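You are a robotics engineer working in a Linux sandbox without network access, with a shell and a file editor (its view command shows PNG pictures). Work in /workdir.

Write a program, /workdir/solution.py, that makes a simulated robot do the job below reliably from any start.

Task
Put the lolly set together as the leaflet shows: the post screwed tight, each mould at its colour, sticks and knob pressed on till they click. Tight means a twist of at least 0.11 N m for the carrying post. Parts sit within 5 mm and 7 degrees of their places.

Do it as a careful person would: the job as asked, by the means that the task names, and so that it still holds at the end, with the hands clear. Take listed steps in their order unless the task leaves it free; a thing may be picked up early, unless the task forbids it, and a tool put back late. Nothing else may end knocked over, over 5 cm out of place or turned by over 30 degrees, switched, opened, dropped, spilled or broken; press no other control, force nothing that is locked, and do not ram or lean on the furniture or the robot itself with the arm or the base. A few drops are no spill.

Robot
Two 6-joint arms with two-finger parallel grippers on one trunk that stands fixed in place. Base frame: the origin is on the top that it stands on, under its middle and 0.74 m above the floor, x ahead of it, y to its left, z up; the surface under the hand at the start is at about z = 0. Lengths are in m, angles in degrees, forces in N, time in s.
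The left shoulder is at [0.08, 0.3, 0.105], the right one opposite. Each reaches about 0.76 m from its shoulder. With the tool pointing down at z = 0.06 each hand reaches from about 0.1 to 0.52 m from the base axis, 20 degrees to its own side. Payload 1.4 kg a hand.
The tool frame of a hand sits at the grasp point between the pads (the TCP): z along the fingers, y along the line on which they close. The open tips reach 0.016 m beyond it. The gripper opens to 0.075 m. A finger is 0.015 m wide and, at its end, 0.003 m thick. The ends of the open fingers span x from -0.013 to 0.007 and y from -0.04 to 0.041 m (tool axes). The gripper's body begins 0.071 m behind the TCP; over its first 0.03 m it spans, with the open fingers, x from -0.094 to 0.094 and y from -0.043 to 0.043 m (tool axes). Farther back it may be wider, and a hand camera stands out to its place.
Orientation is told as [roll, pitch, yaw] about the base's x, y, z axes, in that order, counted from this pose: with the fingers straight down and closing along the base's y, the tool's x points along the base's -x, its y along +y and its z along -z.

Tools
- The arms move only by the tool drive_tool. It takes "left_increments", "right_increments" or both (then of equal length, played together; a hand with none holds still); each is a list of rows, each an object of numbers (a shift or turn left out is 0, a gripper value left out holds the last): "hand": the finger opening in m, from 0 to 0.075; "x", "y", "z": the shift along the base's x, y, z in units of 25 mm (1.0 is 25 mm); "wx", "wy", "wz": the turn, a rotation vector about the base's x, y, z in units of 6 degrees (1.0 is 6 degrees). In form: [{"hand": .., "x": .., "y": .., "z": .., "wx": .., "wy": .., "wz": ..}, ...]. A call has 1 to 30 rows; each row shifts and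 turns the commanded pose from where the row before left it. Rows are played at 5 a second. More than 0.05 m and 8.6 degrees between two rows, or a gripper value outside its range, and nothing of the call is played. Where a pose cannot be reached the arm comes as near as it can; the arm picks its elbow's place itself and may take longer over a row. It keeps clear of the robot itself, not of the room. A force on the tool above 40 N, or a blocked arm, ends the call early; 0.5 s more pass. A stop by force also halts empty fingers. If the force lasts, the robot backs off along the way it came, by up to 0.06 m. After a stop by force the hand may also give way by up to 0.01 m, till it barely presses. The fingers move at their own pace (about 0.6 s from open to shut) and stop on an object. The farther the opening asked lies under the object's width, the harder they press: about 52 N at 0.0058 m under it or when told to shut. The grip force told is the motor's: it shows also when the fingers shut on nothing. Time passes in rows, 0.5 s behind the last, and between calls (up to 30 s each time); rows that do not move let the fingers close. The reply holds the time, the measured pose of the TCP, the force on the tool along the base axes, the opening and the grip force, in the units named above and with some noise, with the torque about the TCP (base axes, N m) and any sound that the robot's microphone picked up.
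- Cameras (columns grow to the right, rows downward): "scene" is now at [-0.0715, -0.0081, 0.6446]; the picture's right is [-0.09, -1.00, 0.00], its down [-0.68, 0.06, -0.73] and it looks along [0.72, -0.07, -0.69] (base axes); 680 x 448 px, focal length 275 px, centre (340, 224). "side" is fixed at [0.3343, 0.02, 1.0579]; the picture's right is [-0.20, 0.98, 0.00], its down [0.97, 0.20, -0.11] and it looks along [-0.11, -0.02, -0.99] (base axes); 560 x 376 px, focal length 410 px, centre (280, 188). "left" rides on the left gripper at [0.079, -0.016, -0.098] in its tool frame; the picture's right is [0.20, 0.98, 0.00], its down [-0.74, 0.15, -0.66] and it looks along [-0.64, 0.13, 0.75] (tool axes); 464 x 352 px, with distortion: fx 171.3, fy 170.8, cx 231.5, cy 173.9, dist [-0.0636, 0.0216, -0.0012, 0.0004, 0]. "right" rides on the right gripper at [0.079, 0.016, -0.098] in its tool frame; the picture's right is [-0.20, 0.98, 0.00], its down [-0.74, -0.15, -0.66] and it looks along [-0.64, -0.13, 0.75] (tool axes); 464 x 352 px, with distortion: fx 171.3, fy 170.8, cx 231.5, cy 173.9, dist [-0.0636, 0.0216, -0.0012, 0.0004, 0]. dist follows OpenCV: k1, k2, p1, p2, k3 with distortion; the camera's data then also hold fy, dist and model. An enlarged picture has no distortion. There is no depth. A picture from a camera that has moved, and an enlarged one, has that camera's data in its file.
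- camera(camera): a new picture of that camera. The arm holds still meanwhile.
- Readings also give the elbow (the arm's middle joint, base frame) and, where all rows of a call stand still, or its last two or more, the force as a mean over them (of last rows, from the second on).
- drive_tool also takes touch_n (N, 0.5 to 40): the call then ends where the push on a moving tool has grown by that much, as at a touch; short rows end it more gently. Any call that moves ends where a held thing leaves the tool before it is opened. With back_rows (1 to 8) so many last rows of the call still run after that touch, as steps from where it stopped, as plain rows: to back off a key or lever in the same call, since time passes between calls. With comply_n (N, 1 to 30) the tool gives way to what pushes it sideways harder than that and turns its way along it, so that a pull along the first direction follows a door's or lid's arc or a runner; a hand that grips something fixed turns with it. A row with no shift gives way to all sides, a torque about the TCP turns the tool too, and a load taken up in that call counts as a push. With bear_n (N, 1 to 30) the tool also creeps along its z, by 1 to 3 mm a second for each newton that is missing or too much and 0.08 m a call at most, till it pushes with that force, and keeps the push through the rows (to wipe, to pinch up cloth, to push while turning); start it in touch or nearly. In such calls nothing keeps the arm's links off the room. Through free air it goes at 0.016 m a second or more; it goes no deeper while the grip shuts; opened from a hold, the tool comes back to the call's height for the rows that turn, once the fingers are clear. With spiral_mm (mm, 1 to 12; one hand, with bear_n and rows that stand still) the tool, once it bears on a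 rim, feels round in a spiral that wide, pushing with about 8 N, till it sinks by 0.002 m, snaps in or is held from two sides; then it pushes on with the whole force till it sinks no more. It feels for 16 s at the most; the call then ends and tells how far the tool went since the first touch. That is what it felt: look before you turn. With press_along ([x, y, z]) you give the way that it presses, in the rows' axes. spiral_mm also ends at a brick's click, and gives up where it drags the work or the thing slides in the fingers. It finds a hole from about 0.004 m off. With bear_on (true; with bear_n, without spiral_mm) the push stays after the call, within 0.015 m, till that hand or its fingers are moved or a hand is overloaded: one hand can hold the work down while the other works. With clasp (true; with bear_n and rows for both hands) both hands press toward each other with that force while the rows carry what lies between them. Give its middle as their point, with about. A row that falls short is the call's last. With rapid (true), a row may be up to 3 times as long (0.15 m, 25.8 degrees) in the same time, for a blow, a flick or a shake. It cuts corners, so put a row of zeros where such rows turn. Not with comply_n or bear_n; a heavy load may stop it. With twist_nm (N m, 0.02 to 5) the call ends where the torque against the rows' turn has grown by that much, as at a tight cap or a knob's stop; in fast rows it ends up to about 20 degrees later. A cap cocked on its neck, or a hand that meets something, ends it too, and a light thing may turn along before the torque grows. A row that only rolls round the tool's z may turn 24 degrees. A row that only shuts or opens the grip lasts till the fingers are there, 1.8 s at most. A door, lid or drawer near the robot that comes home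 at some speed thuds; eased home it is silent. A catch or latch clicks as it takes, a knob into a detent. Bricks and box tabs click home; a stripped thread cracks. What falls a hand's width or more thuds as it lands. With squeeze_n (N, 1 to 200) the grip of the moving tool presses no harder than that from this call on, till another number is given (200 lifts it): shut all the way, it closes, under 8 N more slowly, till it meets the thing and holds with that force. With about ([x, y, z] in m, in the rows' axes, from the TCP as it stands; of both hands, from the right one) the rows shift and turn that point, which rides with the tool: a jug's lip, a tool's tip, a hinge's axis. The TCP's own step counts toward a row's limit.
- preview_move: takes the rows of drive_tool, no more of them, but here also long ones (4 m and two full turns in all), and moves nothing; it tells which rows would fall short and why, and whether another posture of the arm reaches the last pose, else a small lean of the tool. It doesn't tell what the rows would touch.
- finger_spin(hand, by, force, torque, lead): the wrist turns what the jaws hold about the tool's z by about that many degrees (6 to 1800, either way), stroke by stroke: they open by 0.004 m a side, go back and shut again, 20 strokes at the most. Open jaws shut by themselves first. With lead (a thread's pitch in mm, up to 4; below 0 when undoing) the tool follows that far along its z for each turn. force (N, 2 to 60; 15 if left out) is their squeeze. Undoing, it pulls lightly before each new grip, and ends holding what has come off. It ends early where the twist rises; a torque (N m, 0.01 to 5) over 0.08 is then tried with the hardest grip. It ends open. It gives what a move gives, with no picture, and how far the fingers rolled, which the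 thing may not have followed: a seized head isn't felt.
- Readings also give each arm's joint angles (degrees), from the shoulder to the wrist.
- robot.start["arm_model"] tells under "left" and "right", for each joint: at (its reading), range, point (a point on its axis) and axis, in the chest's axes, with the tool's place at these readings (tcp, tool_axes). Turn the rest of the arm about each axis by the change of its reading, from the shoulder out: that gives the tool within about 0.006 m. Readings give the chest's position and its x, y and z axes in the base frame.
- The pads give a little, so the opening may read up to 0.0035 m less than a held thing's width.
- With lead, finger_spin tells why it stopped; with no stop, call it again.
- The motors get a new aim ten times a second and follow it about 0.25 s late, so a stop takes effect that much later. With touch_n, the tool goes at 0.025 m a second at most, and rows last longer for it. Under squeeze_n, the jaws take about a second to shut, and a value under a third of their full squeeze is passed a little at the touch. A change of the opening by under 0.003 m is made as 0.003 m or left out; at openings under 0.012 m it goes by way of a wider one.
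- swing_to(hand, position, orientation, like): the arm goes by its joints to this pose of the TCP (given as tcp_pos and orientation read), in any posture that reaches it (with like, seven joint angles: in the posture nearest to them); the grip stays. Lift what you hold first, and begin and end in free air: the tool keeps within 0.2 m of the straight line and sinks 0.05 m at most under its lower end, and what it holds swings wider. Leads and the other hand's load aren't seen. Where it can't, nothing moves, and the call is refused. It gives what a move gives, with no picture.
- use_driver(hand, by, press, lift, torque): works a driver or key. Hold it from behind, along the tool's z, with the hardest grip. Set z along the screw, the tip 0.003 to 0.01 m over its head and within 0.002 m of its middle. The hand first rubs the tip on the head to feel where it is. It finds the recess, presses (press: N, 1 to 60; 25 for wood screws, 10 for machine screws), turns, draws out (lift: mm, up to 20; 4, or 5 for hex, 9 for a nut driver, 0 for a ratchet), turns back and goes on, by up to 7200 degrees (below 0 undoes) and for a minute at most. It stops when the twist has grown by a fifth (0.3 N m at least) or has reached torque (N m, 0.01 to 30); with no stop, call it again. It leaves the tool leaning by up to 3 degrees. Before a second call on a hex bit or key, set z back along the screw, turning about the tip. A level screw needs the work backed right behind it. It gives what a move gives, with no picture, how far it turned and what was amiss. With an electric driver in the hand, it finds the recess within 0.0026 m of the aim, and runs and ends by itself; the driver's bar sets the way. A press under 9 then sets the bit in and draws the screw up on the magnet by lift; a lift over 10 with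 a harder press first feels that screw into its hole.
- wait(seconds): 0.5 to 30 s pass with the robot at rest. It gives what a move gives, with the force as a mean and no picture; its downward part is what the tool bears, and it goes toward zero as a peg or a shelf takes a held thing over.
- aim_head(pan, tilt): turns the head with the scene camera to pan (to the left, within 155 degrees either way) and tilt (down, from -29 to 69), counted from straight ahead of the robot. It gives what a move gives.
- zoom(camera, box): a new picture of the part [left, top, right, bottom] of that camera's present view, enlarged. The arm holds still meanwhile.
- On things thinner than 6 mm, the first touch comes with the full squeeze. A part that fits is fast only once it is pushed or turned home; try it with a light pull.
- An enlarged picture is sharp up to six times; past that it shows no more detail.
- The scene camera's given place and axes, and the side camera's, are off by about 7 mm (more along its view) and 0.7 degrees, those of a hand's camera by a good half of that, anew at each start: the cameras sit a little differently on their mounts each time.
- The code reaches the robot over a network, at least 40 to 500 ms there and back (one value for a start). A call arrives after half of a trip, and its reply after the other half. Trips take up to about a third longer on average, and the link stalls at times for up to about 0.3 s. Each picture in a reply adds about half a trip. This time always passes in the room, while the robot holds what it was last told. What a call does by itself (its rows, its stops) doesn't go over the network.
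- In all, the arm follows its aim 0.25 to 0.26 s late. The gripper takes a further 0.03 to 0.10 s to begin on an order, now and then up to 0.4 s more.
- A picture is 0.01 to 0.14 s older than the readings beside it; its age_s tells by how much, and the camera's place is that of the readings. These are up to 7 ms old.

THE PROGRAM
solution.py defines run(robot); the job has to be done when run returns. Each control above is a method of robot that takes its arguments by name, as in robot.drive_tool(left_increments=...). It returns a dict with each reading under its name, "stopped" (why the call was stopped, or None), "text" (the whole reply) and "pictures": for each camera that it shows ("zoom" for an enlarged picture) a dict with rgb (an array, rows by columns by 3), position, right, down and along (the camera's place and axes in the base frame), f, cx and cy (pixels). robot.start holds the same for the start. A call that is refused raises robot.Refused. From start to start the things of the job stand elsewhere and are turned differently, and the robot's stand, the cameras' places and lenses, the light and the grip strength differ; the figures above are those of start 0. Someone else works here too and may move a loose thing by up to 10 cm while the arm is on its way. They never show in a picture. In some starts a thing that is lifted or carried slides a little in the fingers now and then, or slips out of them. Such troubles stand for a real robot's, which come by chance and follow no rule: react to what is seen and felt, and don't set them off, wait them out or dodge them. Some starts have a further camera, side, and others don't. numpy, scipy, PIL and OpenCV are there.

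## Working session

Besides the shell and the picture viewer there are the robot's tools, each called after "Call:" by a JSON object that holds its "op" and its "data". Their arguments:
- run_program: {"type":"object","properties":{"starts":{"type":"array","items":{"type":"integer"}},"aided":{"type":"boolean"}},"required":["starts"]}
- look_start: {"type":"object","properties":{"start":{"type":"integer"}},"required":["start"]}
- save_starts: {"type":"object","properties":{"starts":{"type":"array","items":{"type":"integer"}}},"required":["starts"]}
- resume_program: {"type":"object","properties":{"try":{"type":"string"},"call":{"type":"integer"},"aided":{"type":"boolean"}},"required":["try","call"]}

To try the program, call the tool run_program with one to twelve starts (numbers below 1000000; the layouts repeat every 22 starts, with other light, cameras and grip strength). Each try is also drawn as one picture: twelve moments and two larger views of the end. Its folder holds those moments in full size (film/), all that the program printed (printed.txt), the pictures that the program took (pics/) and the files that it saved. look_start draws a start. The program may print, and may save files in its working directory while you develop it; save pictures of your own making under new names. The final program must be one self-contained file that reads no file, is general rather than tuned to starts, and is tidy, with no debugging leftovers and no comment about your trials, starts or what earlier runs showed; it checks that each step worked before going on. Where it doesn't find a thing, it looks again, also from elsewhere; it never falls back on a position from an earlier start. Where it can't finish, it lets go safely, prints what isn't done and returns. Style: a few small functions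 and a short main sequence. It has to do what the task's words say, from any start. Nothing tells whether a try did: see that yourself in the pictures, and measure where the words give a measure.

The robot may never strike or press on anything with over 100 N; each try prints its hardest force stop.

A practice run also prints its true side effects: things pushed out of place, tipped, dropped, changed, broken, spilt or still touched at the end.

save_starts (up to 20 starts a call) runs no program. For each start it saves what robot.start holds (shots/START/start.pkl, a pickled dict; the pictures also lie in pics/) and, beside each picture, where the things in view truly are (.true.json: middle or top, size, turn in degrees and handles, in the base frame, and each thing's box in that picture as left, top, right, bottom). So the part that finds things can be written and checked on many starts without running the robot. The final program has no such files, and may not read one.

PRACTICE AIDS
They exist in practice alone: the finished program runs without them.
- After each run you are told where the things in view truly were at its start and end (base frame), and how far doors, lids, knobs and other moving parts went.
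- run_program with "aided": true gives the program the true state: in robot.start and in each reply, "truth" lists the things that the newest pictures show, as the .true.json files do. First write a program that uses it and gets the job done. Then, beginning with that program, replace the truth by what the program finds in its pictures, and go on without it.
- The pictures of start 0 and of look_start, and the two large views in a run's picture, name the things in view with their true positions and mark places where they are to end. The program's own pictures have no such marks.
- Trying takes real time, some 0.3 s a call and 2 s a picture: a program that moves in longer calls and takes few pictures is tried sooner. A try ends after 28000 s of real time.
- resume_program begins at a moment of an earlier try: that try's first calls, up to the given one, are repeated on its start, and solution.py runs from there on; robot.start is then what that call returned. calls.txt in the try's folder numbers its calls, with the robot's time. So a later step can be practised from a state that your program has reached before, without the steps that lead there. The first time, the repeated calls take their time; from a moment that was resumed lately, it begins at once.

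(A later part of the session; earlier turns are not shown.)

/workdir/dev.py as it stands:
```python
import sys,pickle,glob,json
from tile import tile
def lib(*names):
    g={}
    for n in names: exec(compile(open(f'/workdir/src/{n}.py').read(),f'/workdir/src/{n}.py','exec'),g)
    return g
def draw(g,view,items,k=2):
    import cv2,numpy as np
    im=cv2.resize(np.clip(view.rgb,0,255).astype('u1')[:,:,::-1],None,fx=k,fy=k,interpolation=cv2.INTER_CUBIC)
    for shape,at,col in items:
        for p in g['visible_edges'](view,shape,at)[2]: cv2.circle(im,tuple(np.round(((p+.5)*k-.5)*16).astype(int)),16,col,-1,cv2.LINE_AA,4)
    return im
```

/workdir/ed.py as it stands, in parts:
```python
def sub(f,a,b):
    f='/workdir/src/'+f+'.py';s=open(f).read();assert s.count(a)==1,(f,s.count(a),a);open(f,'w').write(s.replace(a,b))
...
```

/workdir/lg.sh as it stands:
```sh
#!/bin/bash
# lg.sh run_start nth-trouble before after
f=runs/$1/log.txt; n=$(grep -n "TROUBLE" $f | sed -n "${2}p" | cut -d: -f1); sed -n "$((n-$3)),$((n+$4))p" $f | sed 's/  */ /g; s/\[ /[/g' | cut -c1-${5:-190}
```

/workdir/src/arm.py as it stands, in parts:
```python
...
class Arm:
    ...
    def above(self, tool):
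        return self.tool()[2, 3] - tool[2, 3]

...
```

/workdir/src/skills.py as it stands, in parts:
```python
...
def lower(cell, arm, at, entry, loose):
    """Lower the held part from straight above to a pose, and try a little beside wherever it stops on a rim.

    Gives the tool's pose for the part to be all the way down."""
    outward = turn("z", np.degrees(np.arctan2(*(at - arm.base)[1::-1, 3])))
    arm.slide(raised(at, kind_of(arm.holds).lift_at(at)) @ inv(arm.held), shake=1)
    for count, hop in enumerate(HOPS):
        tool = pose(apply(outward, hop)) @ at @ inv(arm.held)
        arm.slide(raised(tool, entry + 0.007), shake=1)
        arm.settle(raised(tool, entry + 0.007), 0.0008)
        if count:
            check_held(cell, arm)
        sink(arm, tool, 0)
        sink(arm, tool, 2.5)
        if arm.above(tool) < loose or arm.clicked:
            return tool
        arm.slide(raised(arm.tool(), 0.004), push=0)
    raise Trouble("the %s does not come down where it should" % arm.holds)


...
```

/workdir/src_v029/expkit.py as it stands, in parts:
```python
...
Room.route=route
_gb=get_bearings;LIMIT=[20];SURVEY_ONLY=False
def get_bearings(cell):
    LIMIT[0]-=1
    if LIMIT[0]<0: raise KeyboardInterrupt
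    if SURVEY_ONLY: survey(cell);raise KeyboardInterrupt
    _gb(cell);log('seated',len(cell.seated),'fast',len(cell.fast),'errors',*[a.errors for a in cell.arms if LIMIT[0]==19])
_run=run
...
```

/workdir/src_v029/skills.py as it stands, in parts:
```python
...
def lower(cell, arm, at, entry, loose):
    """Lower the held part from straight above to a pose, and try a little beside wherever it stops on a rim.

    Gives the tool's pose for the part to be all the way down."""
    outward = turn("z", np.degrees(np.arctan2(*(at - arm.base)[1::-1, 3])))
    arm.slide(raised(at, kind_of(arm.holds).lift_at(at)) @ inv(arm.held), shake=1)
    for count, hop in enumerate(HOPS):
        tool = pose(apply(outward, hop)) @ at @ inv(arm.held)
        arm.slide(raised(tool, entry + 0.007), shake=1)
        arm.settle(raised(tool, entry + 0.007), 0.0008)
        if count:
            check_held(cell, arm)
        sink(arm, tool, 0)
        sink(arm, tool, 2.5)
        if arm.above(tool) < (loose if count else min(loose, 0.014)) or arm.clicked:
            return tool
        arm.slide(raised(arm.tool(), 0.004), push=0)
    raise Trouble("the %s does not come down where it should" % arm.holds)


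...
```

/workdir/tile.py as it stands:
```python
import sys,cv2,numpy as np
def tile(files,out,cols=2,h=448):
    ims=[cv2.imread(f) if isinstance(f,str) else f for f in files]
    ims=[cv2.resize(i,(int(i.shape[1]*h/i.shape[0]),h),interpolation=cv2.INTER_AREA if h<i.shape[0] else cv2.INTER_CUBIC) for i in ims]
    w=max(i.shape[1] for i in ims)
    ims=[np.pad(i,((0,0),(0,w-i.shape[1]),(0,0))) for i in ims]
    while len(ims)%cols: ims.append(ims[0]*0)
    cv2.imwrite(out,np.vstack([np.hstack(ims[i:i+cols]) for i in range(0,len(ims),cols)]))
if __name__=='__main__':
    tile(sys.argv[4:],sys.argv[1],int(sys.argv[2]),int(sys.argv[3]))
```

```bash
cd /workdir && python - <<'E'
from ed import *
sub('skills',"if arm.above(tool) < (loose if count else min(loose, 0.014)) or arm.clicked:","if arm.above(tool) < loose or arm.clicked:")
E
sed -i 's/LIMIT=\[20\]/LIMIT=[6]/; s/LIMIT\[0\]==19/LIMIT[0]==5/' src/expkit.py; grep -n "LIMIT" src/expkit.py | cut -c1-140; sed -n 278,298p src/survey.py; sed -n 1,22p src/calibrate.py
```

```text
52:_gb=get_bearings;LIMIT=[6];SURVEY_ONLY=False
54:    LIMIT[0]-=1
55:    if LIMIT[0]<0: raise KeyboardInterrupt
57:    _gb(cell);log('seated',len(cell.seated),'fast',len(cell.fast),'errors',*[a.errors for a in cell.arms if LIMIT[0]==5])
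def survey(cell):
    """Park the arms and bring the places of all things up to date, as far as the scene camera shows them."""
    for arm in cell.arms:
        park(cell, arm)
    find_stand(cell)
    if cell.seated:
        close = cell.head.look(apply(cell.things["stand"], box((-0.11, 0.11), (-0.07, 0.07), (0, 0.2))), 0)
        cell.seated = [name for name in cell.seated if name not in cell.doubts and still_there(cell, close, name)]
    wide, before = cell.head.look(TABLE, 0), cell.things
    if "counter" not in before:
        before["counter"] = find_counter(wide)
    lost = [name for name in RACKS + ORDER if name not in cell.seated and not cell.holder(name)
            and (name in cell.doubts or not still_there(cell, wide, name))]
    parts = [name for name in lost if name in SEATS]
    cell.things = {name: at for name, at in before.items() if name not in parts}
    find_racks(cell, wide, [name for name in lost if name in RACKS], parts)
    for name in parts:
        cell.note_found(name, locate(cell, cell.head, wide, name))
    for name in [name for name in parts if name in cell.doubts and len(parts) > 1]:
        cell.note_found(name, locate(cell, cell.head, wide, name))
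    cell.things = {**before, **cell.things}

# ---------------------------------------------------------------- measuring the arms' errors on the stand


def aimed(eye, target, roll, above):
    """A camera frame at the eye that shows the target so many degrees above its middle."""
    ahead = unit(target - eye)
    right = unit(np.cross(ahead, UP))
    return pose(eye, np.c_[right, np.cross(ahead, right), ahead]) @ turn("z", roll) @ turn("x", -above)


def viewpoints(arm, room, centre, count):
    """Postures, as unlike as may be, from which the hand's camera sees a spot on the table."""
    random, found = np.random.default_rng(1), []
    home = np.degrees(np.arctan2(*(arm.base[:3, 3] - centre)[1::-1]))
    hand = hand_points(arm.side, 0.075)
    for _ in range(6000):
        around, above, far, roll, aside = random.uniform((-90, 20, 0.2, 120, -30), (90, 75, 0.38, 240, 30))
        eye = centre + apply(turn("z", home + around) @ turn("y", -above), (far, 0, 0))
        q = arm.solve(aimed(eye, centre, roll, 22) @ turn("y", aside) @ inv(arm.mount), 8)
        if q is not None and arm.tool(q)[2, 3] > 0.18 and room.clearance(q, hand, 0.06) >= 0.06:
            found.append(q)
```

```bash
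cd /workdir && python tile.py /tmp/t.png 3 330 runs/029_start224/d034* runs/029_start224/d035* runs/029_start224/d079*; grep -n "fit hand" runs/029_start224/log.txt | awk '{print $5,$6,$7,$8,$9,$10,$11,$12}' | sed -n 1,70p | paste - - | cut -c1-130
```

```text
hand1 post pic 18 share 0.94 n 121/129	hand1 post pic 19 share 0.84 n 114/136
hand1 post pic 20 share 0.94 n 133/142	hand1 stand pic 21 share 1.00 n 516/516
hand1 post pic 22 share 0.94 n 132/140	hand1 stand pic 23 share 0.95 n 279/295
hand1 post pic 24 share 0.94 n 163/173	hand1 post pic 25 share 0.90 n 153/170
hand1 post pic 26 share 0.84 n 150/178	hand1 post pic 27 share 0.90 n 140/156
hand1 stand pic 28 share 0.99 n 347/350	hand5 knob pic 29 share 0.71 n 55/77
hand1 knob pic 30 share 0.00 n 0/0	hand1 knob pic 31 share 0.94 n 74/79
hand1 stand pic 32 share 1.00 n 493/495	hand1 knob pic 33 share 0.87 n 67/77
hand1 post pic 34 share 0.79 n 125/158	hand3 knob pic 35 share 0.38 n 42/111
hand1 stand pic 36 share 1.00 n 491/492	hand1 knob pic 40 share 0.93 n 106/114
hand1 knob pic 41 share 0.97 n 103/106	hand1 knob pic 42 share 1.00 n 117/117
hand1 stand pic 43 share 0.99 n 177/178	hand1 knob pic 44 share 0.98 n 106/108
hand1 knob pic 45 share 0.93 n 102/110	hand1 knob pic 46 share 0.96 n 106/110
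hand1 stand pic 47 share 1.00 n 246/247	hand1 yellow mould pic 48 share 0.87 n
hand1 yellow mould pic 49 share 0.74 n	hand1 yellow mould pic 50 share 0.85 n
hand1 stand pic 51 share 1.00 n 460/460	hand1 yellow mould pic 52 share 0.84 n
hand1 stand pic 53 share 0.91 n 320/352	hand1 yellow mould pic 54 share 0.98 n
hand1 orange mould pic 55 share 0.85 n	hand1 orange mould pic 56 share 0.96 n
hand1 orange mould pic 57 share 0.91 n	hand1 stand pic 58 share 1.00 n 436/436
hand1 orange mould pic 59 share 0.92 n	hand1 stand pic 60 share 0.86 n 275/320
orange mould pic 61 share 0.87 n 133/153	red mould pic 62 share 0.88 n 150/171
red mould pic 63 share 0.64 n 69/107	red mould pic 64 share 0.85 n 131/155
stand pic 65 share 1.00 n 419/421 moved	red mould pic 66 share 0.83 n 119/144
stand pic 67 share 0.99 n 293/297 moved	red mould pic 68 share 0.92 n 140/153
knob pic 69 share 1.00 n 113/113 moved	knob pic 70 share 0.97 n 103/106 moved
knob pic 71 share 0.89 n 104/117 moved	stand pic 72 share 0.93 n 142/153 moved
yellow stick pic 73 share 0.51 n 45/88	yellow stick pic 74 share 0.74 n 64/87
yellow stick pic 75 share 0.76 n 115/152	stand pic 76 share 0.99 n 412/415 moved
yellow stick pic 77 share 0.84 n 127/151	yellow mould pic 78 share 0.46 n 66/145
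yellow stick pic 79 share 0.40 n 48/121	stand pic 80 share 0.99 n 410/415 moved
orange stick pic 83 share 0.81 n 107/132	orange stick pic 84 share 0.59 n 32/54
orange stick pic 85 share 0.84 n 150/178	stand pic 86 share 0.99 n 411/415 moved
orange stick pic 87 share 0.91 n 163/179	orange mould pic 88 share 0.98 n 131/133
orange stick pic 89 share 0.59 n 103/176	orange stick pic 90 share 0.84 n 112/133
red stick pic 91 share 1.00 n 111/111	red stick pic 92 share 0.79 n 86/109
```

View /tmp/t.png

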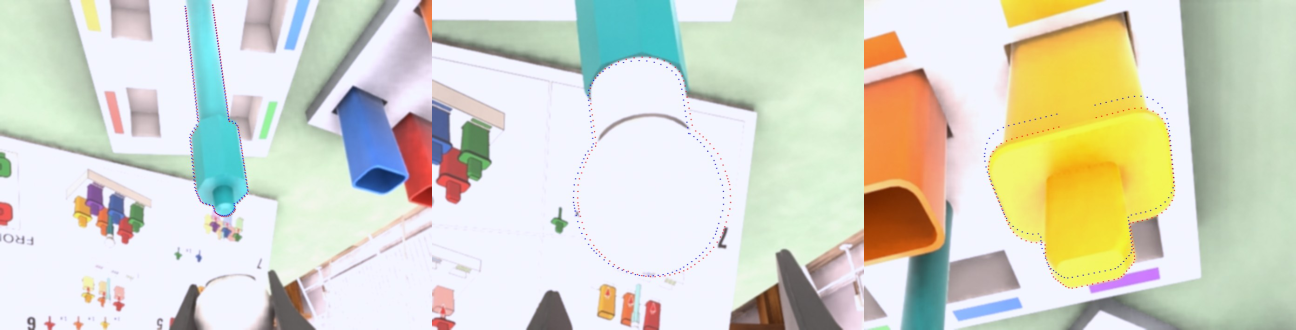

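```bash
cd /workdir && ./lg.sh 029_start224 3 44 36 135 | cut -c7-
```

```text
 #709 fit hand1 knob pic 101 share 0.98 n 109/111 moved [-0.1 1.2 1.1 | -0.0 0.1 1.0] vs truth 
 #710 fit hand1 stand pic 102 share 0.99 n 134/136 moved [-0.7 2.0 0.1 | 0.0 -0.0 -0.5] vs truth 
 #710 > TAKE purple mould left tilt10 w27 cost3.3
 #711 route l 3 0.1s [9. -14. 118. 75. 10. -82.]
 #716 fit hand4 purple mould pic 103 share 0.81 n 163/202 moved [0.9 -2.4 1.8 | -2.2 -1.7 13.4] vs truth 
 #717 slid l z130 [0.4 -1.1 -0.2 | 0.1 -0.0 -0.2] F[1.2 0.7 0.5] M[-0.03 0. 0. ] dq[0.37 -0.05 -0. 0.15 0.05 0.18] w43.0 push 0
 #718 slid l z80 [-0.7 -0.2 0.0 | 0.0 -0.2 -0.4] F[-0.4 -1. -0.1] M[0.01 0.02 0.02] dq[0.04 0.19 -0.13 0.03 0.02 -0.34] w43.0 pus
 #719 fit hand1 purple mould pic 104 share 0.67 n 136/203 moved [-0.3 0.8 0.2 | -0.2 0.5 0.4] vs truth 
 #721 > LIFT_OUT left:purple mould
 #722 slid l z131 [-1.4 0.6 -1.8 | -0.0 0.3 -0.2] F[0.2 0.3 -0.5] M[0. 0.03 0.03] dq[-0.2 -0.04 -0.37 0.04 0.04 -0.37] w25.5 push
 #724 fit hand21 purple mould pic 105 share 0.73 n 114/157 moved [-0.4 1.5 -1.1 | 0.9 1.0 0.1] vs truth 
 #724 > DELIVER left:purple mould
 #725 fit hand1 stand pic 106 share 0.99 n 352/355 moved [-0.6 -0.3 -0.0 | 0.0 0.0 -0.1] vs truth 
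 #725 > INSERT left:purple mould
 #725 route l 5 0.3s [-74. 17. 83. 79. -10. 84.]
 #732 fit hand4 purple mould pic 107 share 0.77 n 122/158 moved [-1.7 -0.7 2.3 | 0.8 -1.7 -0.0] vs truth 
 #733 fit hand1 stand pic 108 share 0.95 n 212/224 moved [-0.5 -0.2 -0.3 | 0.0 -0.0 -0.1] vs truth 
 #733 > LOWER left:purple mould (225.0 -3.9 5.7 y-155.0 t0.0) 0.0280 0.0140
 #734 slid l z133 [0.2 1.3 -0.1 | -0.2 0.1 -0.1] F[-1.6 3.1 -0.9] M[-0.02 -0.03 0. ] dq[-0.11 0.5 -0.62 0.42 -0.12 -0.23] w25.5 p
 #735 slid l z118 [-0.4 1.3 -2.0 | 0.3 0.1 -0.1] F[-0.4 3. -1.7] M[-0.01 -0.02 -0.02] dq[0.02 0.09 -0.61 0.29 -0.04 -0.12] w25.5 
 #739 > SINK left:purple mould (231.1 -1.4 83.5 y24.2 t148.9) 0
 #740 slid l z112 [1.0 -0.1 3.1 | -0.2 -0.4 -0.2] F[0.3 -0.5 1.2] M[0.01 0.02 0.04] dq[-0.02 0.31 0.15 -0.14 0.4 -0.16] w25.5 pus
 #741 slid l z108 [0.9 0.7 5.9 | -0.3 -0.6 -0.1] F[-0.6 -0.4 3.2] M[0.05 0.08 0.02] dq[0. 0.64 0.28 -0.54 0.53 -0. ] w25.5 push 0
 #741 > SINK left:purple mould (231.1 -1.4 83.5 y24.2 t148.9) 2.5000
 #742 slid l z107 [0.4 0.2 6.5 | -0.3 -0.6 -0.2] F[-1.1 1.2 4.2] M[0.09 0.01 -0.02] dq[0.1 1.2 0.84 -1.21 2.4 -0.02] w25.5 push 2
 #743 slid l z117 [0.5 -0.2 -1.3 | 0.1 -0.2 -0.0] F[-0.5 2.4 -0.8] M[0.01 0. 0.01] dq[0. -0.15 -0.19 0.28 0.19 0.03] w25.5 push 0
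 #744 slid l z118 [0.7 -0.0 2.0 | -0.2 -0.2 -0.1] F[0.3 1.6 -0.8] M[-0.02 0.01 0.06] dq[-0.05 0.29 0.01 0.04 0.2 -0.12] w25.5 pus
 #749 fit hand8 purple mould pic 109 share 0.78 n 123/158 moved [-0.3 -0.1 0.9 | 0.0 0.0 -0.0] vs truth 
 #749 > SINK left:purple mould (232.0 -3.2 83.5 y24.2 t148.9) 0
 #750 slid l z111 [0.7 0.1 4.8 | -0.2 -0.4 -0.1] F[0.1 -1.7 0.8] M[0.03 0.04 0.01] dq[0. 0.36 0.45 -0.57 0.38 -0.03] w25.5 push 0
 #751 slid l z109 [1.5 1.0 6.5 | -0.0 -0.8 -0.2] F[0.3 -1.4 1.1] M[0.02 -0.05 0. ] dq[-0.01 0.56 0.37 -0.74 0.78 -0.11] w25.5 pus
 #751 > SINK left:purple mould (232.0 -3.2 83.5 y24.2 t148.9) 2.5000
 #752 slid l z108 [0.2 1.3 5.1 | 0.1 -0.3 -0.0] F[-0.9 1. 2.7] M[0.08 -0.02 0.03] dq[0.03 1.03 0.77 -1.39 2.18 0.05] w25.5 push 2
 #753 slid l z117 [1.0 1.1 -2.7 | 0.2 -0.1 -0.0] F[-0.2 2.3 -1.2] M[-0.05 -0.05 0.05] dq[-0.12 -0.05 -0.67 0.56 0.17 -0.11] w25.5
 #754 slid l z118 [0.4 -0.1 -0.5 | 0.0 0.0 -0.0] F[0.8 -0.4 -0.8] M[-0.01 0. 0.02] dq[-0.06 -0.08 0. 0.07 0.01 -0.08] w25.5 push 
 #759 fit hand21 purple mould pic 110 share 0.59 n 93/158 moved [-0.1 -0.2 0.8 | 0.0 0.1 -0.1] vs truth 
 #759 > SINK left:purple mould (230.4 0.4 82.5 y24.3 t148.9) 0
 #760 slid l z110 [-0.1 -1.3 3.1 | -0.3 -0.5 -0.1] F[-0.4 -1.5 0.6] M[-0.01 0.04 -0.01] dq[0.2 0.12 0.41 -0.24 0.4 0.17] w25.5 pu
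 #761 slid l z106 [-0.0 -0.5 6.7 | -0.5 -0.9 -0.5] F[-0.8 -0.8 1.9] M[-0.01 0.04 0.04] dq[0.3 0.78 0.21 -0.35 0.8 -0.01] w25.5 pu
 #761 > SINK left:purple mould (230.4 0.4 82.5 y24.3 t148.9) 2.5000
 #762 slid l z106 [-0.2 -1.3 6.4 | -0.5 -0.7 -0.4] F[-0.9 -2.2 6.2] M[0.02 0.05 0.02] dq[0.28 1.15 0.91 -1.01 2.45 -0.02] w25.5 p
 #763 slid l z117 [0.3 2.1 -2.2 | 0.7 -0.0 -0.1] F[-0.7 -2. -1.3] M[-0.02 0.01 0.04] dq[-0.02 -0.04 -0.62 0.1 0.16 -0.18] w25.5 p
 #764 slid l z117 [0.1 1.9 2.0 | 0.0 0.0 -0.0] F[-1.3 0.8 -0.7] M[0.01 -0.02 -0.01] dq[-0.07 0.5 -0.25 -0.21 0.01 -0.13] w25.5 pu
 #766 fit hand21 purple mould pic 111 share 0.69 n 101/147 moved [3.2 1.9 -2.7 | -0.4 1.2 -0.2] vs truth 
 #766 TROUBLE in lower the purple mould has slid in the fingers
 #766 > GET_BEARINGS 
 #766 > FREE_HAND left:purple mould
 #768 slid l z142 [0.3 -0.8 -0.6 | 0.4 0.1 0.1] F[-0.4 0.1 -0.2] M[-0.01 -0.01 -0.02] dq[-0.02 -0.58 0.58 -0.46 -0.01 0.03] w25.5
 #768 > FREE_HAND right:None
 #768 route l 3 0.6s [12. -35. 100. 48. 0. 0.]
 #772 fit hand1 stand pic 112 share 1.00 n 341/342 moved [1.0 0.3 0.0 | 0.0 -0.0 0.0] vs truth 
 #773 fit still=True orange mould pic 113 share 0.44 n 17/39 moved [0.1 -1.0 0.0 | -0.0 0.0 -0.4] vs truth 
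 #773 fit still=True red mould pic 114 share 0.55 n 11/20 moved [0.0 0.3 0.0 | -0.0 0.0 -0.0] vs truth 
 #774 seated 8 fast 8 errors
 #775 fit hand21 purple mould pic 115 share 0.68 n 100/146 moved [4.6 0.7 -6.9 | -2.2 9.7 -0.4] vs truth 
 #775 > DELIVER left:purple mould
 #776 fit hand1 stand pic 116 share 0.99 n 353/356 moved [-0.2 -0.0 0.0 | 0.0 0.0 -0.0] vs truth 
 #776 > SET_DOWN left:purple mould
 #776 > BEST_DETOUR purple mould [left tilt55 w26 cost0.0]
 #776 < best_detour [2.0911 (180.0 120.0 0.0 y90.0 t0.0) left tilt55 w26 cost1.0] 1.0s
 #776 route l 1 0.0s [-11. -42. 152. 53. 53. -105.]
 #779 fit hand21 purple mould pic 117 share 0.73 n 106/146 moved [0.4 -0.0 2.5 | -0.1 -0.3 -0.0] vs truth 
 #779 > LOWER left:purple mould (180.0 120.0 0.0 y90.0 t0.0) 0.0050 0.0080
 #780 slid l z153 [-0.9 0.6 -1.1 | -0.1 0.5 -0.1] F[0.6 1. -0.1] M[0.02 -0.01 -0.03] dq[-0.29 -0.24 -0.14 -0.48 -0.21 -0.53] w25.
 #781 slid l z115 [-0.9 0.2 -0.9 | -0.0 0.4 -0.2] F[-0.9 -1.1 -0.3] M[-0.01 -0.02 0.01] dq[-0.15 -0.42 -0.05 -0.31 -0.19 -0.49] w
 #785 > SINK left:purple mould (179.4 118.5 102.6 y-90.4 t125.6) 0
 #786 slid l z107 [1.4 -0.8 0.8 | -0.1 -0.1 0.4] F[-0.1 -0.5 0.5] M[0. 0.01 0.04] dq[0.34 0.33 -0.04 0.72 0.14 1.17] w25.5 push 0
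 #787 slid l z103 [-0.0 0.1 1.6 | -0.0 -0.2 0.3] F[-0.4 -1.4 0.2] M[0.01 -0.01 0.06] dq[0.06 0.89 0.06 -0.25 0.14 0.57] w25.5 pus
 #788 slid l z103 [-1.0 -0.1 0.7 | 0.0 0.0 0.3] F[-0.8 -1.3 0.4] M[0. 0.02 0.05] dq[0.24 1.02 -0.16 -0.22 0.18 0.86] w25.5 push 0
 #788 > SINK left:purple mould (179.4 118.5 102.6 y-90.4 t125.6) 2.5000
 #789 slid l z103 [-2.7 2.6 -7.4 | 2.2 1.1 0.5] F[0.2 1.5 0.9] M[-0.07 0.01 -0.04] dq[0.2 0.58 0.22 -0.53 -0.37 0.3 ] w25.5 push 
 #790 slid l z103 [-2.0 2.3 -7.9 | 2.3 1.2 0.7] F[0.2 2.5 0. ] M[-0.01 0.02 -0.04] dq[0.4 0.62 0.16 -0.18 -0.17 0.97] w25.5 push 
 #790 < lower (179.4 118.5 102.6 y-90.4 t125.6) 38.8s
 #790 > LET_GO left:purple mould
 #793 slid l z145 [-1.9 -1.0 1.3 | -0.3 0.4 -0.1] F[-0.2 1.3 -0.6] M[0. 0.01 -0.05] dq[0.45 0.44 0. -0.2 -0.23 0.73] w42.3 push 0
 #795 fit hand3 purple mould pic 118 share 0.21 n 24/116 moved [1.3 0.4 -0.1 | -0.4 1.2 -1.7] vs truth 
 #795 TROUBLE in let_go the purple mould is not where it was
 #795 > GET_BEARINGS 
 #795 > FREE_HAND left:None
 #797 slid l z222 [-0.2 -0.2 -0.9 | -0.0 -0.0 -0.1] F[0.1 -1. -2.1] M[0.02 -0.01 0.01] dq[0.08 0.02 -0.22 0.19 -0.03 -0.02] w42.3
 #797 > FREE_HAND right:None
```

```bash
cd /workdir && R=runs/029_start224; python tile.py /tmp/t.png 4 300 $R/d103* $R/d104* $R/d105* $R/d107* $R/d108* $R/d109* $R/d111* $R/d115*
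```

```text
(no output)
```

View /tmp/t.png

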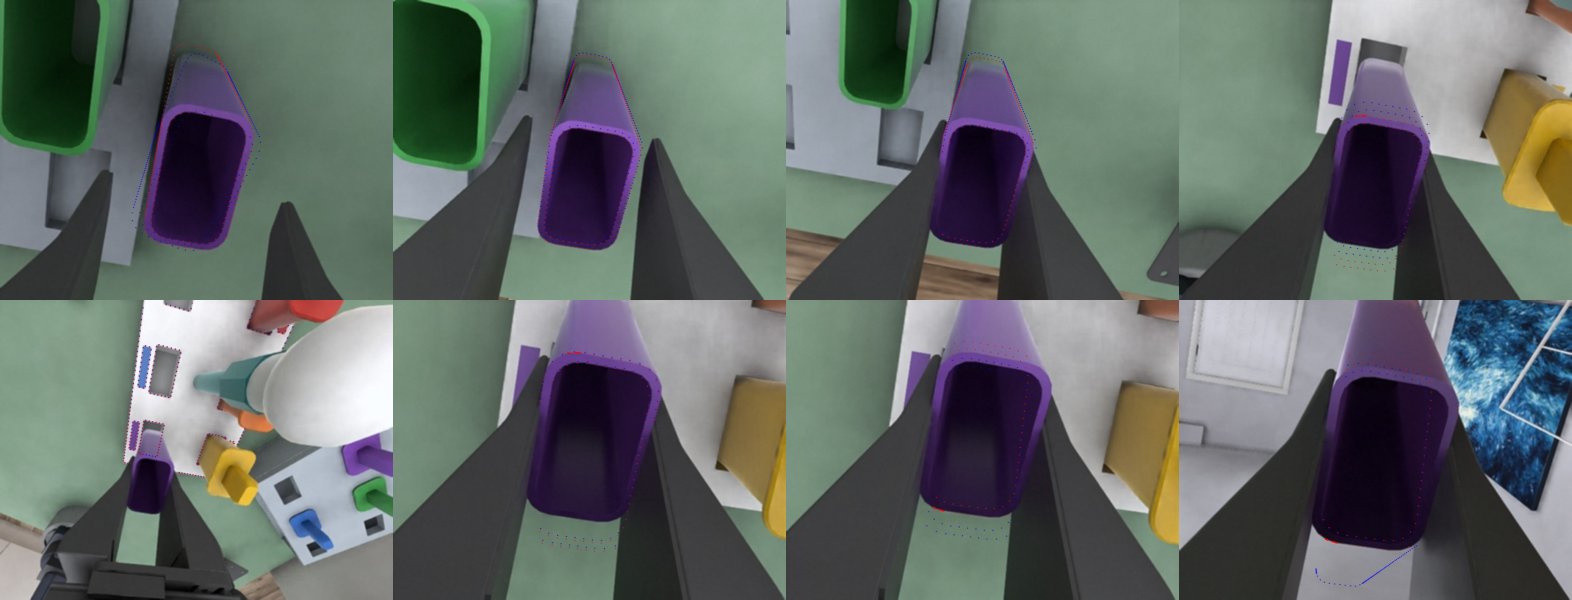

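```bash
cd /workdir && R=runs/029_start224; python tile.py /tmp/t.png 2 600 $R/d105* $R/d107*; ls $R/v1*.pkl | head -20; cat replay.py | head -40
```

```text
runs/029_start224/v104.pkl
runs/029_start224/v110.pkl
runs/029_start224/v111.pkl
runs/029_start224/v113.pkl
runs/029_start224/v114.pkl
runs/029_start224/v115.pkl
runs/029_start224/v118.pkl
runs/029_start224/v120.pkl
runs/029_start224/v121.pkl
runs/029_start224/v130.pkl
runs/029_start224/v144.pkl
runs/029_start224/v158.pkl
runs/029_start224/v172.pkl
runs/029_start224/v186.pkl
"""Offline survey on the scene zooms that a run recorded at its start."""
from dev import *
import numpy as np,cv2,time,sys,json,glob,os,pickle,re
from lay import truth,load
def recorded(run):
    fs=sorted(glob.glob(f'runs/{run}/pics/*_*.json'),key=lambda f:int(os.path.basename(f).split('_')[0]));lens=None;Z=[]
    for f in fs:
        if f.endswith('true.json'): continue
        n=int(os.path.basename(f).split('_')[0]);j=json.load(open(f))
        if n==0: continue
        j['rgb']=cv2.imread(f[:-5]+'.png')[:,:,::-1]
        if f.endswith('_scene.json'): lens=j;continue
        if lens is None or np.abs(np.array(j['position'])-lens['position']).max()>1e-3: break
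        Z.append(j)
    return lens,Z
class Replay:
    Refused=KeyError
    def __init__(s,run):
        s.lens,s.Z=recorded(run);s.st=int(run.split('start')[1]);s.start=load(s.st%22);s.n=0
        s.Z.sort(key=lambda z:z['f'])
    def aim_head(s,**k): pass
    def camera(s,camera): return {'pictures':{'scene':s.lens}}
    def zoom(s,camera,box):
        s.n+=1;L=s.lens;k=680/(box[2]-box[0]);f=L['f']*k;cx=(L['cx']-box[0])*k;cy=(L['cy']-box[1])*k
        out=None
        for z in [L]+s.Z:
            if out is not None and z['f']>f*1.6 and f<1.5*L['f']: continue
            a=f/z['f'];M=np.array([[a,0,cx-.5-a*(z['cx']-.5)],[0,a,cy-.5-a*(z['cy']-.5)]])
            src=z['rgb'].astype('f4')
            if a<.8: src=cv2.GaussianBlur(src,(0,0),.35/a)
            im=cv2.warpAffine(src,M,(680,448),flags=cv2.INTER_CUBIC,borderMode=cv2.BORDER_REPLICATE)
            m=cv2.warpAffine(np.ones(src.shape[:2],'f4'),M,(680,448))>.999
            if out is None: out=im;continue
            if m.sum()<200: continue
            if m.mean()>.93: out=np.where(m[...,None],im,out*im[m].mean()/out[m].mean());continue
            m=cv2.GaussianBlur(cv2.erode(m.astype('f4'),np.ones((9,9))),(0,0),2)[...,None]
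            im*=(out*m).sum()/max((im*m).sum(),1);out=out*(1-m)+im*m
        return {'pictures':{'zoom':dict(L,rgb=np.clip(out,0,255).astype('u1'),f=f,cx=cx,cy=cy)}}
def run_truth(run):
    return None
```

View /tmp/t.png

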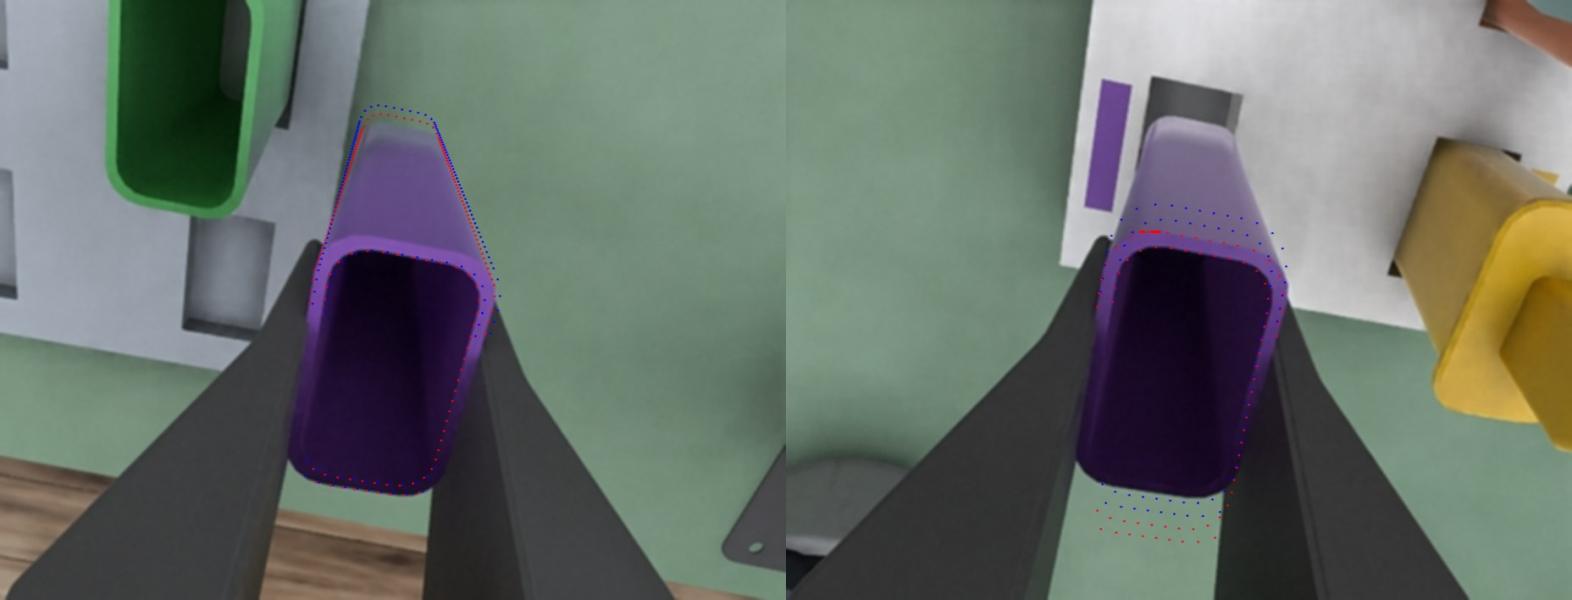

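```bash
cd /workdir && grep -n "^.\{7\}#[0-9]* [<>] [A-Za-z_]* \|fit \|TROUBLE\|REPLY" runs/029_start232/log.txt | grep -v SINK | awk -F: '$1>380 && $1<525' | sed 's/  */ /g' | cut -c1-150; echo;  ./lg.sh 029_start238 1 14 32 150 | cut -c7-
```

```text
397:1279.4 #540 < lower (331.0 53.7 120.9 y-173.9 t100.8) 95.2s
398:1279.4 #540 > PRESS_HOME left:yellow stick (331.0 53.7 120.9 y-173.9 t100.8)
399:1289.0 #542 REPLY drive_tool None {'heard': 'snap'}
400:1289.0 #542 < press_home True 19.4s
401:1289.0 #542 > LET_GO left:yellow stick
403:1300.2 #547 fit hand1 yellow stick pic 69 share 0.98 n 103/105 moved [0.6 -0.2 -0.9 | -0.2 -0.4 0.5] vs truth 
404:1300.2 #547 > FETCH orange stick
405:1300.2 #547 > BEST_STATION [orange stick red stick]
406:1300.2 #547 > TAKE orange stick right tilt45 w24 cost2.3
409:1316.8 #553 fit hand1 orange stick pic 70 share 0.99 n 132/133 moved [-0.7 1.1 0.8 | -0.1 0.5 -1.9] vs truth 
412:1325.0 #556 fit hand1 orange stick pic 71 share 0.63 n 41/65 moved [0.1 0.1 -0.2 | -0.0 0.0 -0.2] vs truth 
413:1330.1 #558 > LIFT_OUT right:orange stick
415:1338.3 #561 fit hand1 orange stick pic 72 share 0.78 n 136/174 moved [1.7 -0.3 1.0 | -0.2 -1.3 0.0] vs truth 
416:1338.3 #561 > DELIVER right:orange stick
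417:1338.3 #562 fit hand1 stand pic 73 share 1.00 n 429/429 moved [-0.7 0.3 -0.0 | 0.0 0.0 0.2] vs truth 
418:1338.3 #562 > INSERT right:orange stick
420:1351.1 #568 fit hand1 orange stick pic 74 share 0.82 n 142/173 moved [-0.1 -0.1 0.6 | 0.2 0.1 -0.1] vs truth 
421:1351.1 #569 fit hand1 orange mould pic 75 share 0.99 n 140/141 moved [0.2 1.0 -0.2 | 0.5 -0.5 0.8] vs truth 
422:1351.1 #569 > LOWER right:orange stick (340.4 -16.6 93.8 y90.5 t0.7) 0.0560 0.0450
437:1398.2 #585 < lower (337.9 -16.4 116.9 y-179.9 t135.7) 67.0s
438:1398.2 #585 > PRESS_HOME right:orange stick (337.9 -16.4 116.9 y-179.9 t135.7)
439:1422.2 #590 < press_home False 44.5s
440:1422.2 #590 > LET_GO right:orange stick
442:1433.2 #595 fit hand1 orange stick pic 76 share 0.82 n 113/137 moved [0.8 0.7 -0.5 | -0.4 5.5 -0.2] vs truth 
443:1433.2 #595 > FASTEN orange stick
444:1433.2 #595 > TAKE orange stick right tilt45 w24 cost1.7
446:1438.7 #598 fit hand1 orange stick pic 77 share 0.84 n 114/135 moved [0.5 -0.4 0.0 | -0.1 0.4 -0.4] vs truth 
449:1446.6 #601 fit hand1 orange stick pic 78 share 0.75 n 110/147 moved [0.2 0.2 -0.0 | 0.1 -0.0 -0.3] vs truth 
450:1454.7 #604 > PRESS_HOME right:orange stick (341.2 -20.1 117.7 y179.8 t141.0)
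451:1483.6 #610 < press_home False 51.4s
452:1483.6 #610 > LET_GO right:orange stick
454:1494.6 #615 fit hand1 orange stick pic 79 share 0.83 n 110/132 moved [2.5 2.2 -3.3 | -2.4 -3.6 -1.3] vs truth 
455:1494.6 #616 fit hand1 stand pic 80 share 0.97 n 183/188 moved [0.6 -0.5 0.2 | 0.0 0.0 0.0] vs truth 
456:1494.6 #616 > FETCH orange stick
457:1494.6 #616 > BEST_STATION [orange stick red stick]
458:1494.6 #616 > TAKE orange stick left tilt50 w24 cost2.7
461:1522.0 #626 fit hand1 orange stick pic 81 share 0.84 n 114/136 moved [1.3 0.2 -0.3 | -0.4 -0.4 0.1] vs truth 
464:1530.1 #629 fit hand1 orange stick pic 82 share 0.81 n 103/127 moved [0.5 0.5 0.1 | 0.0 -0.0 0.2] vs truth 
465:1538.2 #632 > LIFT_OUT left:orange stick
467:1546.4 #635 fit hand21 orange stick pic 83 share 0.27 n 51/189 moved [0.2 0.1 0.5 | 0.1 0.5 -0.0] vs truth 
468:1546.4 #635 > LAY_ASIDE left:orange stick
473:1564.0 #641 REPLY drive_tool None {'heard': 'snap'}
476:1568.6 #643 > GET_BEARINGS 
477:1568.6 #643 > FREE_HAND left:None
479:1575.4 #645 > FREE_HAND right:None
481:1580.2 #647 fit hand1 stand pic 84 share 1.00 n 429/429 moved [-0.2 0.3 -0.1 | -0.0 0.0 0.0] vs truth 
482:1580.2 #648 fit still=False orange mould pic 85 share 0.00 n 0/152 moved [0.0 0.0 0.0 | 0.0 0.0 0.0] vs truth 
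483:1580.2 #649 fit still=False orange mould pic 86 share 0.00 n 0/152 moved [0.0 0.0 0.0 | 0.0 0.0 0.0] vs truth 
484:1580.2 #649 fit still=True green mould pic 87 share 0.64 n 105/165 moved [0.1 0.8 -0.0 | 0.0 0.1 -0.6] vs truth 
485:1580.2 #652 fit locate? 3.1s orange mould pic 88 share 0.76 n 111/146 moved [-4.1 4.9 2.0 | 3.0 -7.0 -0.0] vs truth 
486:1580.2 #653 fit locate 1.4s orange stick pic 89 share 0.91 n 105/115 moved [-1.5 -0.8 0.0 | -0.1 -0.0 1.8] vs truth 
487:1580.2 #656 fit locate? 3.3s orange mould pic 90 share 0.76 n 106/139 moved [-0.4 0.1 0.0 | -0.0 -0.0 -0.2] vs truth 
488:1580.2 #656 > LOOK_AROUND orange mould <<run_path>.Fit object at 0x7fc92bbdcb40
490:1594.2 #660 fit locate 1.2s orange mould pic 91 share 0.81 n 104/128 moved [2.6 -5.1 0.0 | 0.0 -0.0 0.5] vs truth 
491:1594.2 #660 < look_around (203.4 71.6 10.1 y26.3 t87.8) 7.9s
493:1594.2 #660 > FETCH orange mould
494:1594.2 #660 > BEST_STATION [orange mould]
495:1594.2 #660 < best_station (410.9 2.4 0.0 y89.8 t0.0) 1.4s
496:1594.2 #660 > CARRY_STAND (410.9 2.4 0.0 y89.8 t0.0)
497:1594.2 #660 > LONGEST_STROKE [(380.9 -17.6 0.0 y89.8 t0.0) (390.9 -17.6 0.0 y89.8 t0.0) (400.9 -7.6 0.0 y89.8 t0.0)]
498:1594.2 #660 < longest_stroke [left tilt35 w34 cost0.0 [(380.9 -17.6 0.0 y89.8 t0.0) (390.9 -17.6 0.0 y89.8 t0.0) (400.9 -7.6 0.0 y89.8 t0.0)]] 0.1
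499:1594.2 #660 > TAKE knob left tilt35 w34 cost0.0
501:1605.3 #664 fit hand1 knob pic 92 share 0.95 n 105/111 moved [1.2 -0.4 0.3 | 0.1 -0.2 0.6] vs truth 
504:1611.8 #667 fit hand1 knob pic 93 share 0.97 n 104/107 moved [-0.4 -0.3 0.4 | -0.1 0.1 0.0] vs truth 
505:1626.0 #672 > CARRY_ALONG left:knob (1.2 -0.4 188.4 y45.7 t144.7) [(380.9 -17.6 0.0 y89.8 t0.0) (390.9 -17.6 0.0 y89.8 t0.0) (400.9 -7.6 0.0 y89.8
509:1636.8 #675 < carry_along True 14.7s
510:1636.8 #675 > LET_GO left:knob
512:1646.5 #680 fit hand1 knob pic 94 share 0.97 n 108/111 moved [0.2 0.0 -2.2 | 0.5 0.3 0.5] vs truth 
513:1646.5 #681 fit hand1 stand pic 95 share 0.98 n 197/202 moved [0.5 -1.5 0.2 | -0.0 -0.0 -0.4] vs truth 
514:1646.5 #681 > TAKE orange mould right tilt55 w46 cost5.9
517:1667.4 #689 fit hand1 orange mould pic 96 share 0.78 n 104/133 moved [0.7 1.4 1.2 | -0.3 0.0 -0.1] vs truth 
520:1674.0 #692 fit hand1 orange mould pic 97 share 0.79 n 105/133 moved [-0.5 -0.1 0.3 | 0.0 0.0 -0.0] vs truth 
521:1682.1 #695 TROUBLE in take the fingers missed the orange mould
522:1682.1 #695 > GET_BEARINGS 
523:1682.1 #695 > FREE_HAND left:None
524:1682.1 #695 > FREE_HAND right:None

 #356 fit hand1 knob pic 38 share 0.99 n 111/112 moved [-0.1 1.6 -0.8 | -0.2 -0.6 -0.4] vs truth 
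 #357 fit hand1 stand pic 39 share 1.00 n 193/193 moved [-1.4 0.7 0.2 | -0.0 0.0 0.1] vs truth 
 #357 > LONGEST_STROKE [(183.2 2.3 0.0 y58.4 t0.0) (193.2 -7.7 0.0 y50.9 t0.0) (203.2 -17.7 0.0 y43.4 t0.0)]
 #357 < longest_stroke [left tilt30 w34 cost0.0 [(183.2 2.3 0.0 y58.4 t0.0) (193.2 -7.7 0.0 y50.9 t0.0) (203.2 -17.7 0.0 y43.4 t0.0)]] 0.1s
 #357 > TAKE knob left tilt30 w34 cost0.0
 #357 route l 4 0.1s [-68. -3. 87. 65. -3. -13.]
 #363 fit hand1 knob pic 40 share 0.95 n 88/93 moved [0.5 0.2 0.0 | -0.1 -0.3 -3.1] vs truth 
 #364 slid l z221 [-0.1 -0.6 -0.4 | -0.0 -0.1 0.2] F[-0.7 0.7 -0.7] M[-0.01 0.01 0.01] dq[0.14 -0.01 -0.12 0.19 0.24 0.25] w48.6 push 0
 #365 slid l z186 [0.6 -0.0 0.8 | -0.0 0.0 0.2] F[-0.1 0.4 1. ] M[0.02 0.02 0.01] dq[-0.1 -0.1 0.27 -0.19 0. 0.06] w48.6 push 0
 #366 fit hand1 knob pic 41 share 1.00 n 90/90 moved [0.8 0.3 -0.2 | 0.0 0.0 -0.1] vs truth 
 #368 > CARRY_ALONG left:knob (1.6 0.6 185.6 y64.2 t149.6) [(183.2 2.3 0.0 y58.4 t0.0) (193.2 -7.7 0.0 y50.9 t0.0) (203.2 -17.7 0.0 y43.4 t0.0)]
 #369 slid l z202 [-1.7 2.9 -5.1 | 1.1 0.6 -0.0] F[0.1 0.7 -4.1] M[-0.01 -0.04 0. ] dq[0.02 -0.8 -1.19 -1.84 -0.11 0.02] w32.4 push -2
 #370 REPLY drive_tool stopped in row 10 (left hand): the held thing left the tool; the commanded pose is now the measured one {}
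 #371 slid l z186 [1.0 -0.4 0.6 | -0.2 -0.0 0.1] F[0.9 -0.6 1.6] M[0.02 0.04 -0.02] dq[-0.16 0.02 0.04 0.17 -0.09 0.03] w0.0 push 0
 #371 TROUBLE in carry_along the left arm was held up: stopped in row 10 (left hand): the held thing left the tool; the commanded pose is now th
 #371 > GET_BEARINGS 
 #371 > FREE_HAND left:knob
 #374 slid l z261 [0.4 0.6 -0.9 | 0.1 0.1 -0.1] F[-1.5 1.5 -2.3] M[-0.04 -0.04 0.04] dq[-0.14 0.03 -0.22 0.03 -0.15 -0.14] w48.6 push 0
 #374 > FREE_HAND right:None
 #374 route l 1 0.0s [12. -35. 100. 48. 0. 0.]
 #376 fit hand2 stand pic 42 share 0.18 n 83/473 moved [-11.7 13.1 -0.0 | -0.0 0.0 0.1] vs truth 
 #378 fit locate 4.7s stand pic 43 share 1.00 n 466/466 moved [0.0 -0.0 -0.0 | -0.0 0.0 -0.0] vs truth 
 #380 fit still=True orange mould pic 44 share 0.65 n 107/165 moved [1.2 0.8 0.1 | 0.2 -0.0 0.2] vs truth 
 #380 fit still=True blue mould pic 45 share 0.59 n 96/164 moved [0.9 0.7 0.0 | 0.0 0.0 0.3] vs truth 
 #380 fit still=True green mould pic 46 share 0.61 n 102/167 moved [0.7 0.8 0.0 | 0.1 0.1 -0.3] vs truth 
 #381 fit locate 3.5s knob pic 47 share 0.97 n 92/95 moved [0.5 0.6 0.0 | -0.0 0.0 -0.8] vs truth 
 #381 seated 2 fast 2 errors
 #381 > FETCH yellow mould
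 #381 > BEST_STATION [yellow mould orange mould red mould]
 #381 < best_station (212.1 -22.4 0.0 y29.3 t0.0) 3.9s
 #381 > CARRY_STAND (212.1 -22.4 0.0 y29.3 t0.0)
 #381 > LONGEST_STROKE [(202.1 -2.4 0.0 y44.3 t0.0) (212.1 -12.4 0.0 y36.8 t0.0) (212.1 -22.4 0.0 y29.3 t0.0)]
 #381 < longest_stroke [left tilt30 w34 cost0.0 [(202.1 -2.4 0.0 y44.3 t0.0) (212.1 -12.4 0.0 y36.8 t0.0) (212.1 -22.4 0.0 y29.3 t0.0)]] 0.1s
 #381 > TAKE knob left tilt30 w34 cost0.0
 #381 route l 3 0.1s [-63. -1. 85. 64. 7. 4.]
 #386 fit hand1 knob pic 48 share 0.93 n 102/110 moved [0.4 -1.0 0.1 | -0.4 -0.1 -3.3] vs truth 
 #387 slid l z221 [0.5 0.3 0.4 | -0.1 -0.0 0.3] F[0.8 -1. 0. ] M[-0.01 0. -0.03] dq[-0.06 0.08 -0.02 0.05 0.13 0.22] w48.6 push 0
 #388 slid l z186 [0.9 0.2 0.5 | 0.0 -0.0 0.4] F[-0.8 0.6 -0.2] M[0.03 0.01 -0.02] dq[-0.11 -0.05 0.17 -0.1 0.17 0.25] w48.6 push 0
 #389 fit hand1 knob pic 49 share 0.99 n 109/110 moved [-0.2 -0.0 0.1 | 0.0 0.1 0.1] vs truth 
 #391 > CARRY_ALONG left:knob (0.9 0.6 185.4 y64.7 t149.6) [(202.1 -2.4 0.0 y44.3 t0.0) (212.1 -12.4 0.0 y36.8 t0.0) (212.1 -22.4 0.0 y29.3 t0.0
 #392 slid l z201 [-1.9 3.3 -3.7 | 1.0 0.5 0.1] F[0.3 -0.6 -3.6] M[0. 0. 0.] dq[0.06 -0.61 -1.12 -1.93 0.34 0.1 ] w32.4 push -2
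 #393 slid l z201 [-0.9 2.0 -0.2 | 0.1 -0.2 0.3] F[-0.7 1.7 -3. ] M[-0.02 -0.03 0. ] dq[0.1 -0.11 -1.22 -1.1 0.82 0.27] w32.4 push -2
 #394 slid l z185 [-0.4 1.5 0.3 | 0.3 0.0 0.1] F[0. 0.7 -1. ] M[-0.06 -0.08 0.02] dq[0.01 0.08 0.07 -0.41 0.17 0.05] w32.4 push 0
 #394 < carry_along True 13.1s
 #394 > LET_GO left:knob
 #397 slid l z221 [-0.4 1.4 1.3 | -0.2 -0.2 -0.1] F[-1.3 1.8 -2.6] M[-0.02 0.02 0.04] dq[-0.01 0.47 -0.26 0.02 0.04 -0.2 ] w49.4 push 0
 #399 fit hand1 knob pic 50 share 0.97 n 106/109 moved [-0.7 0.3 0.4 | -0.4 -0.3 -2.2] vs truth 
```

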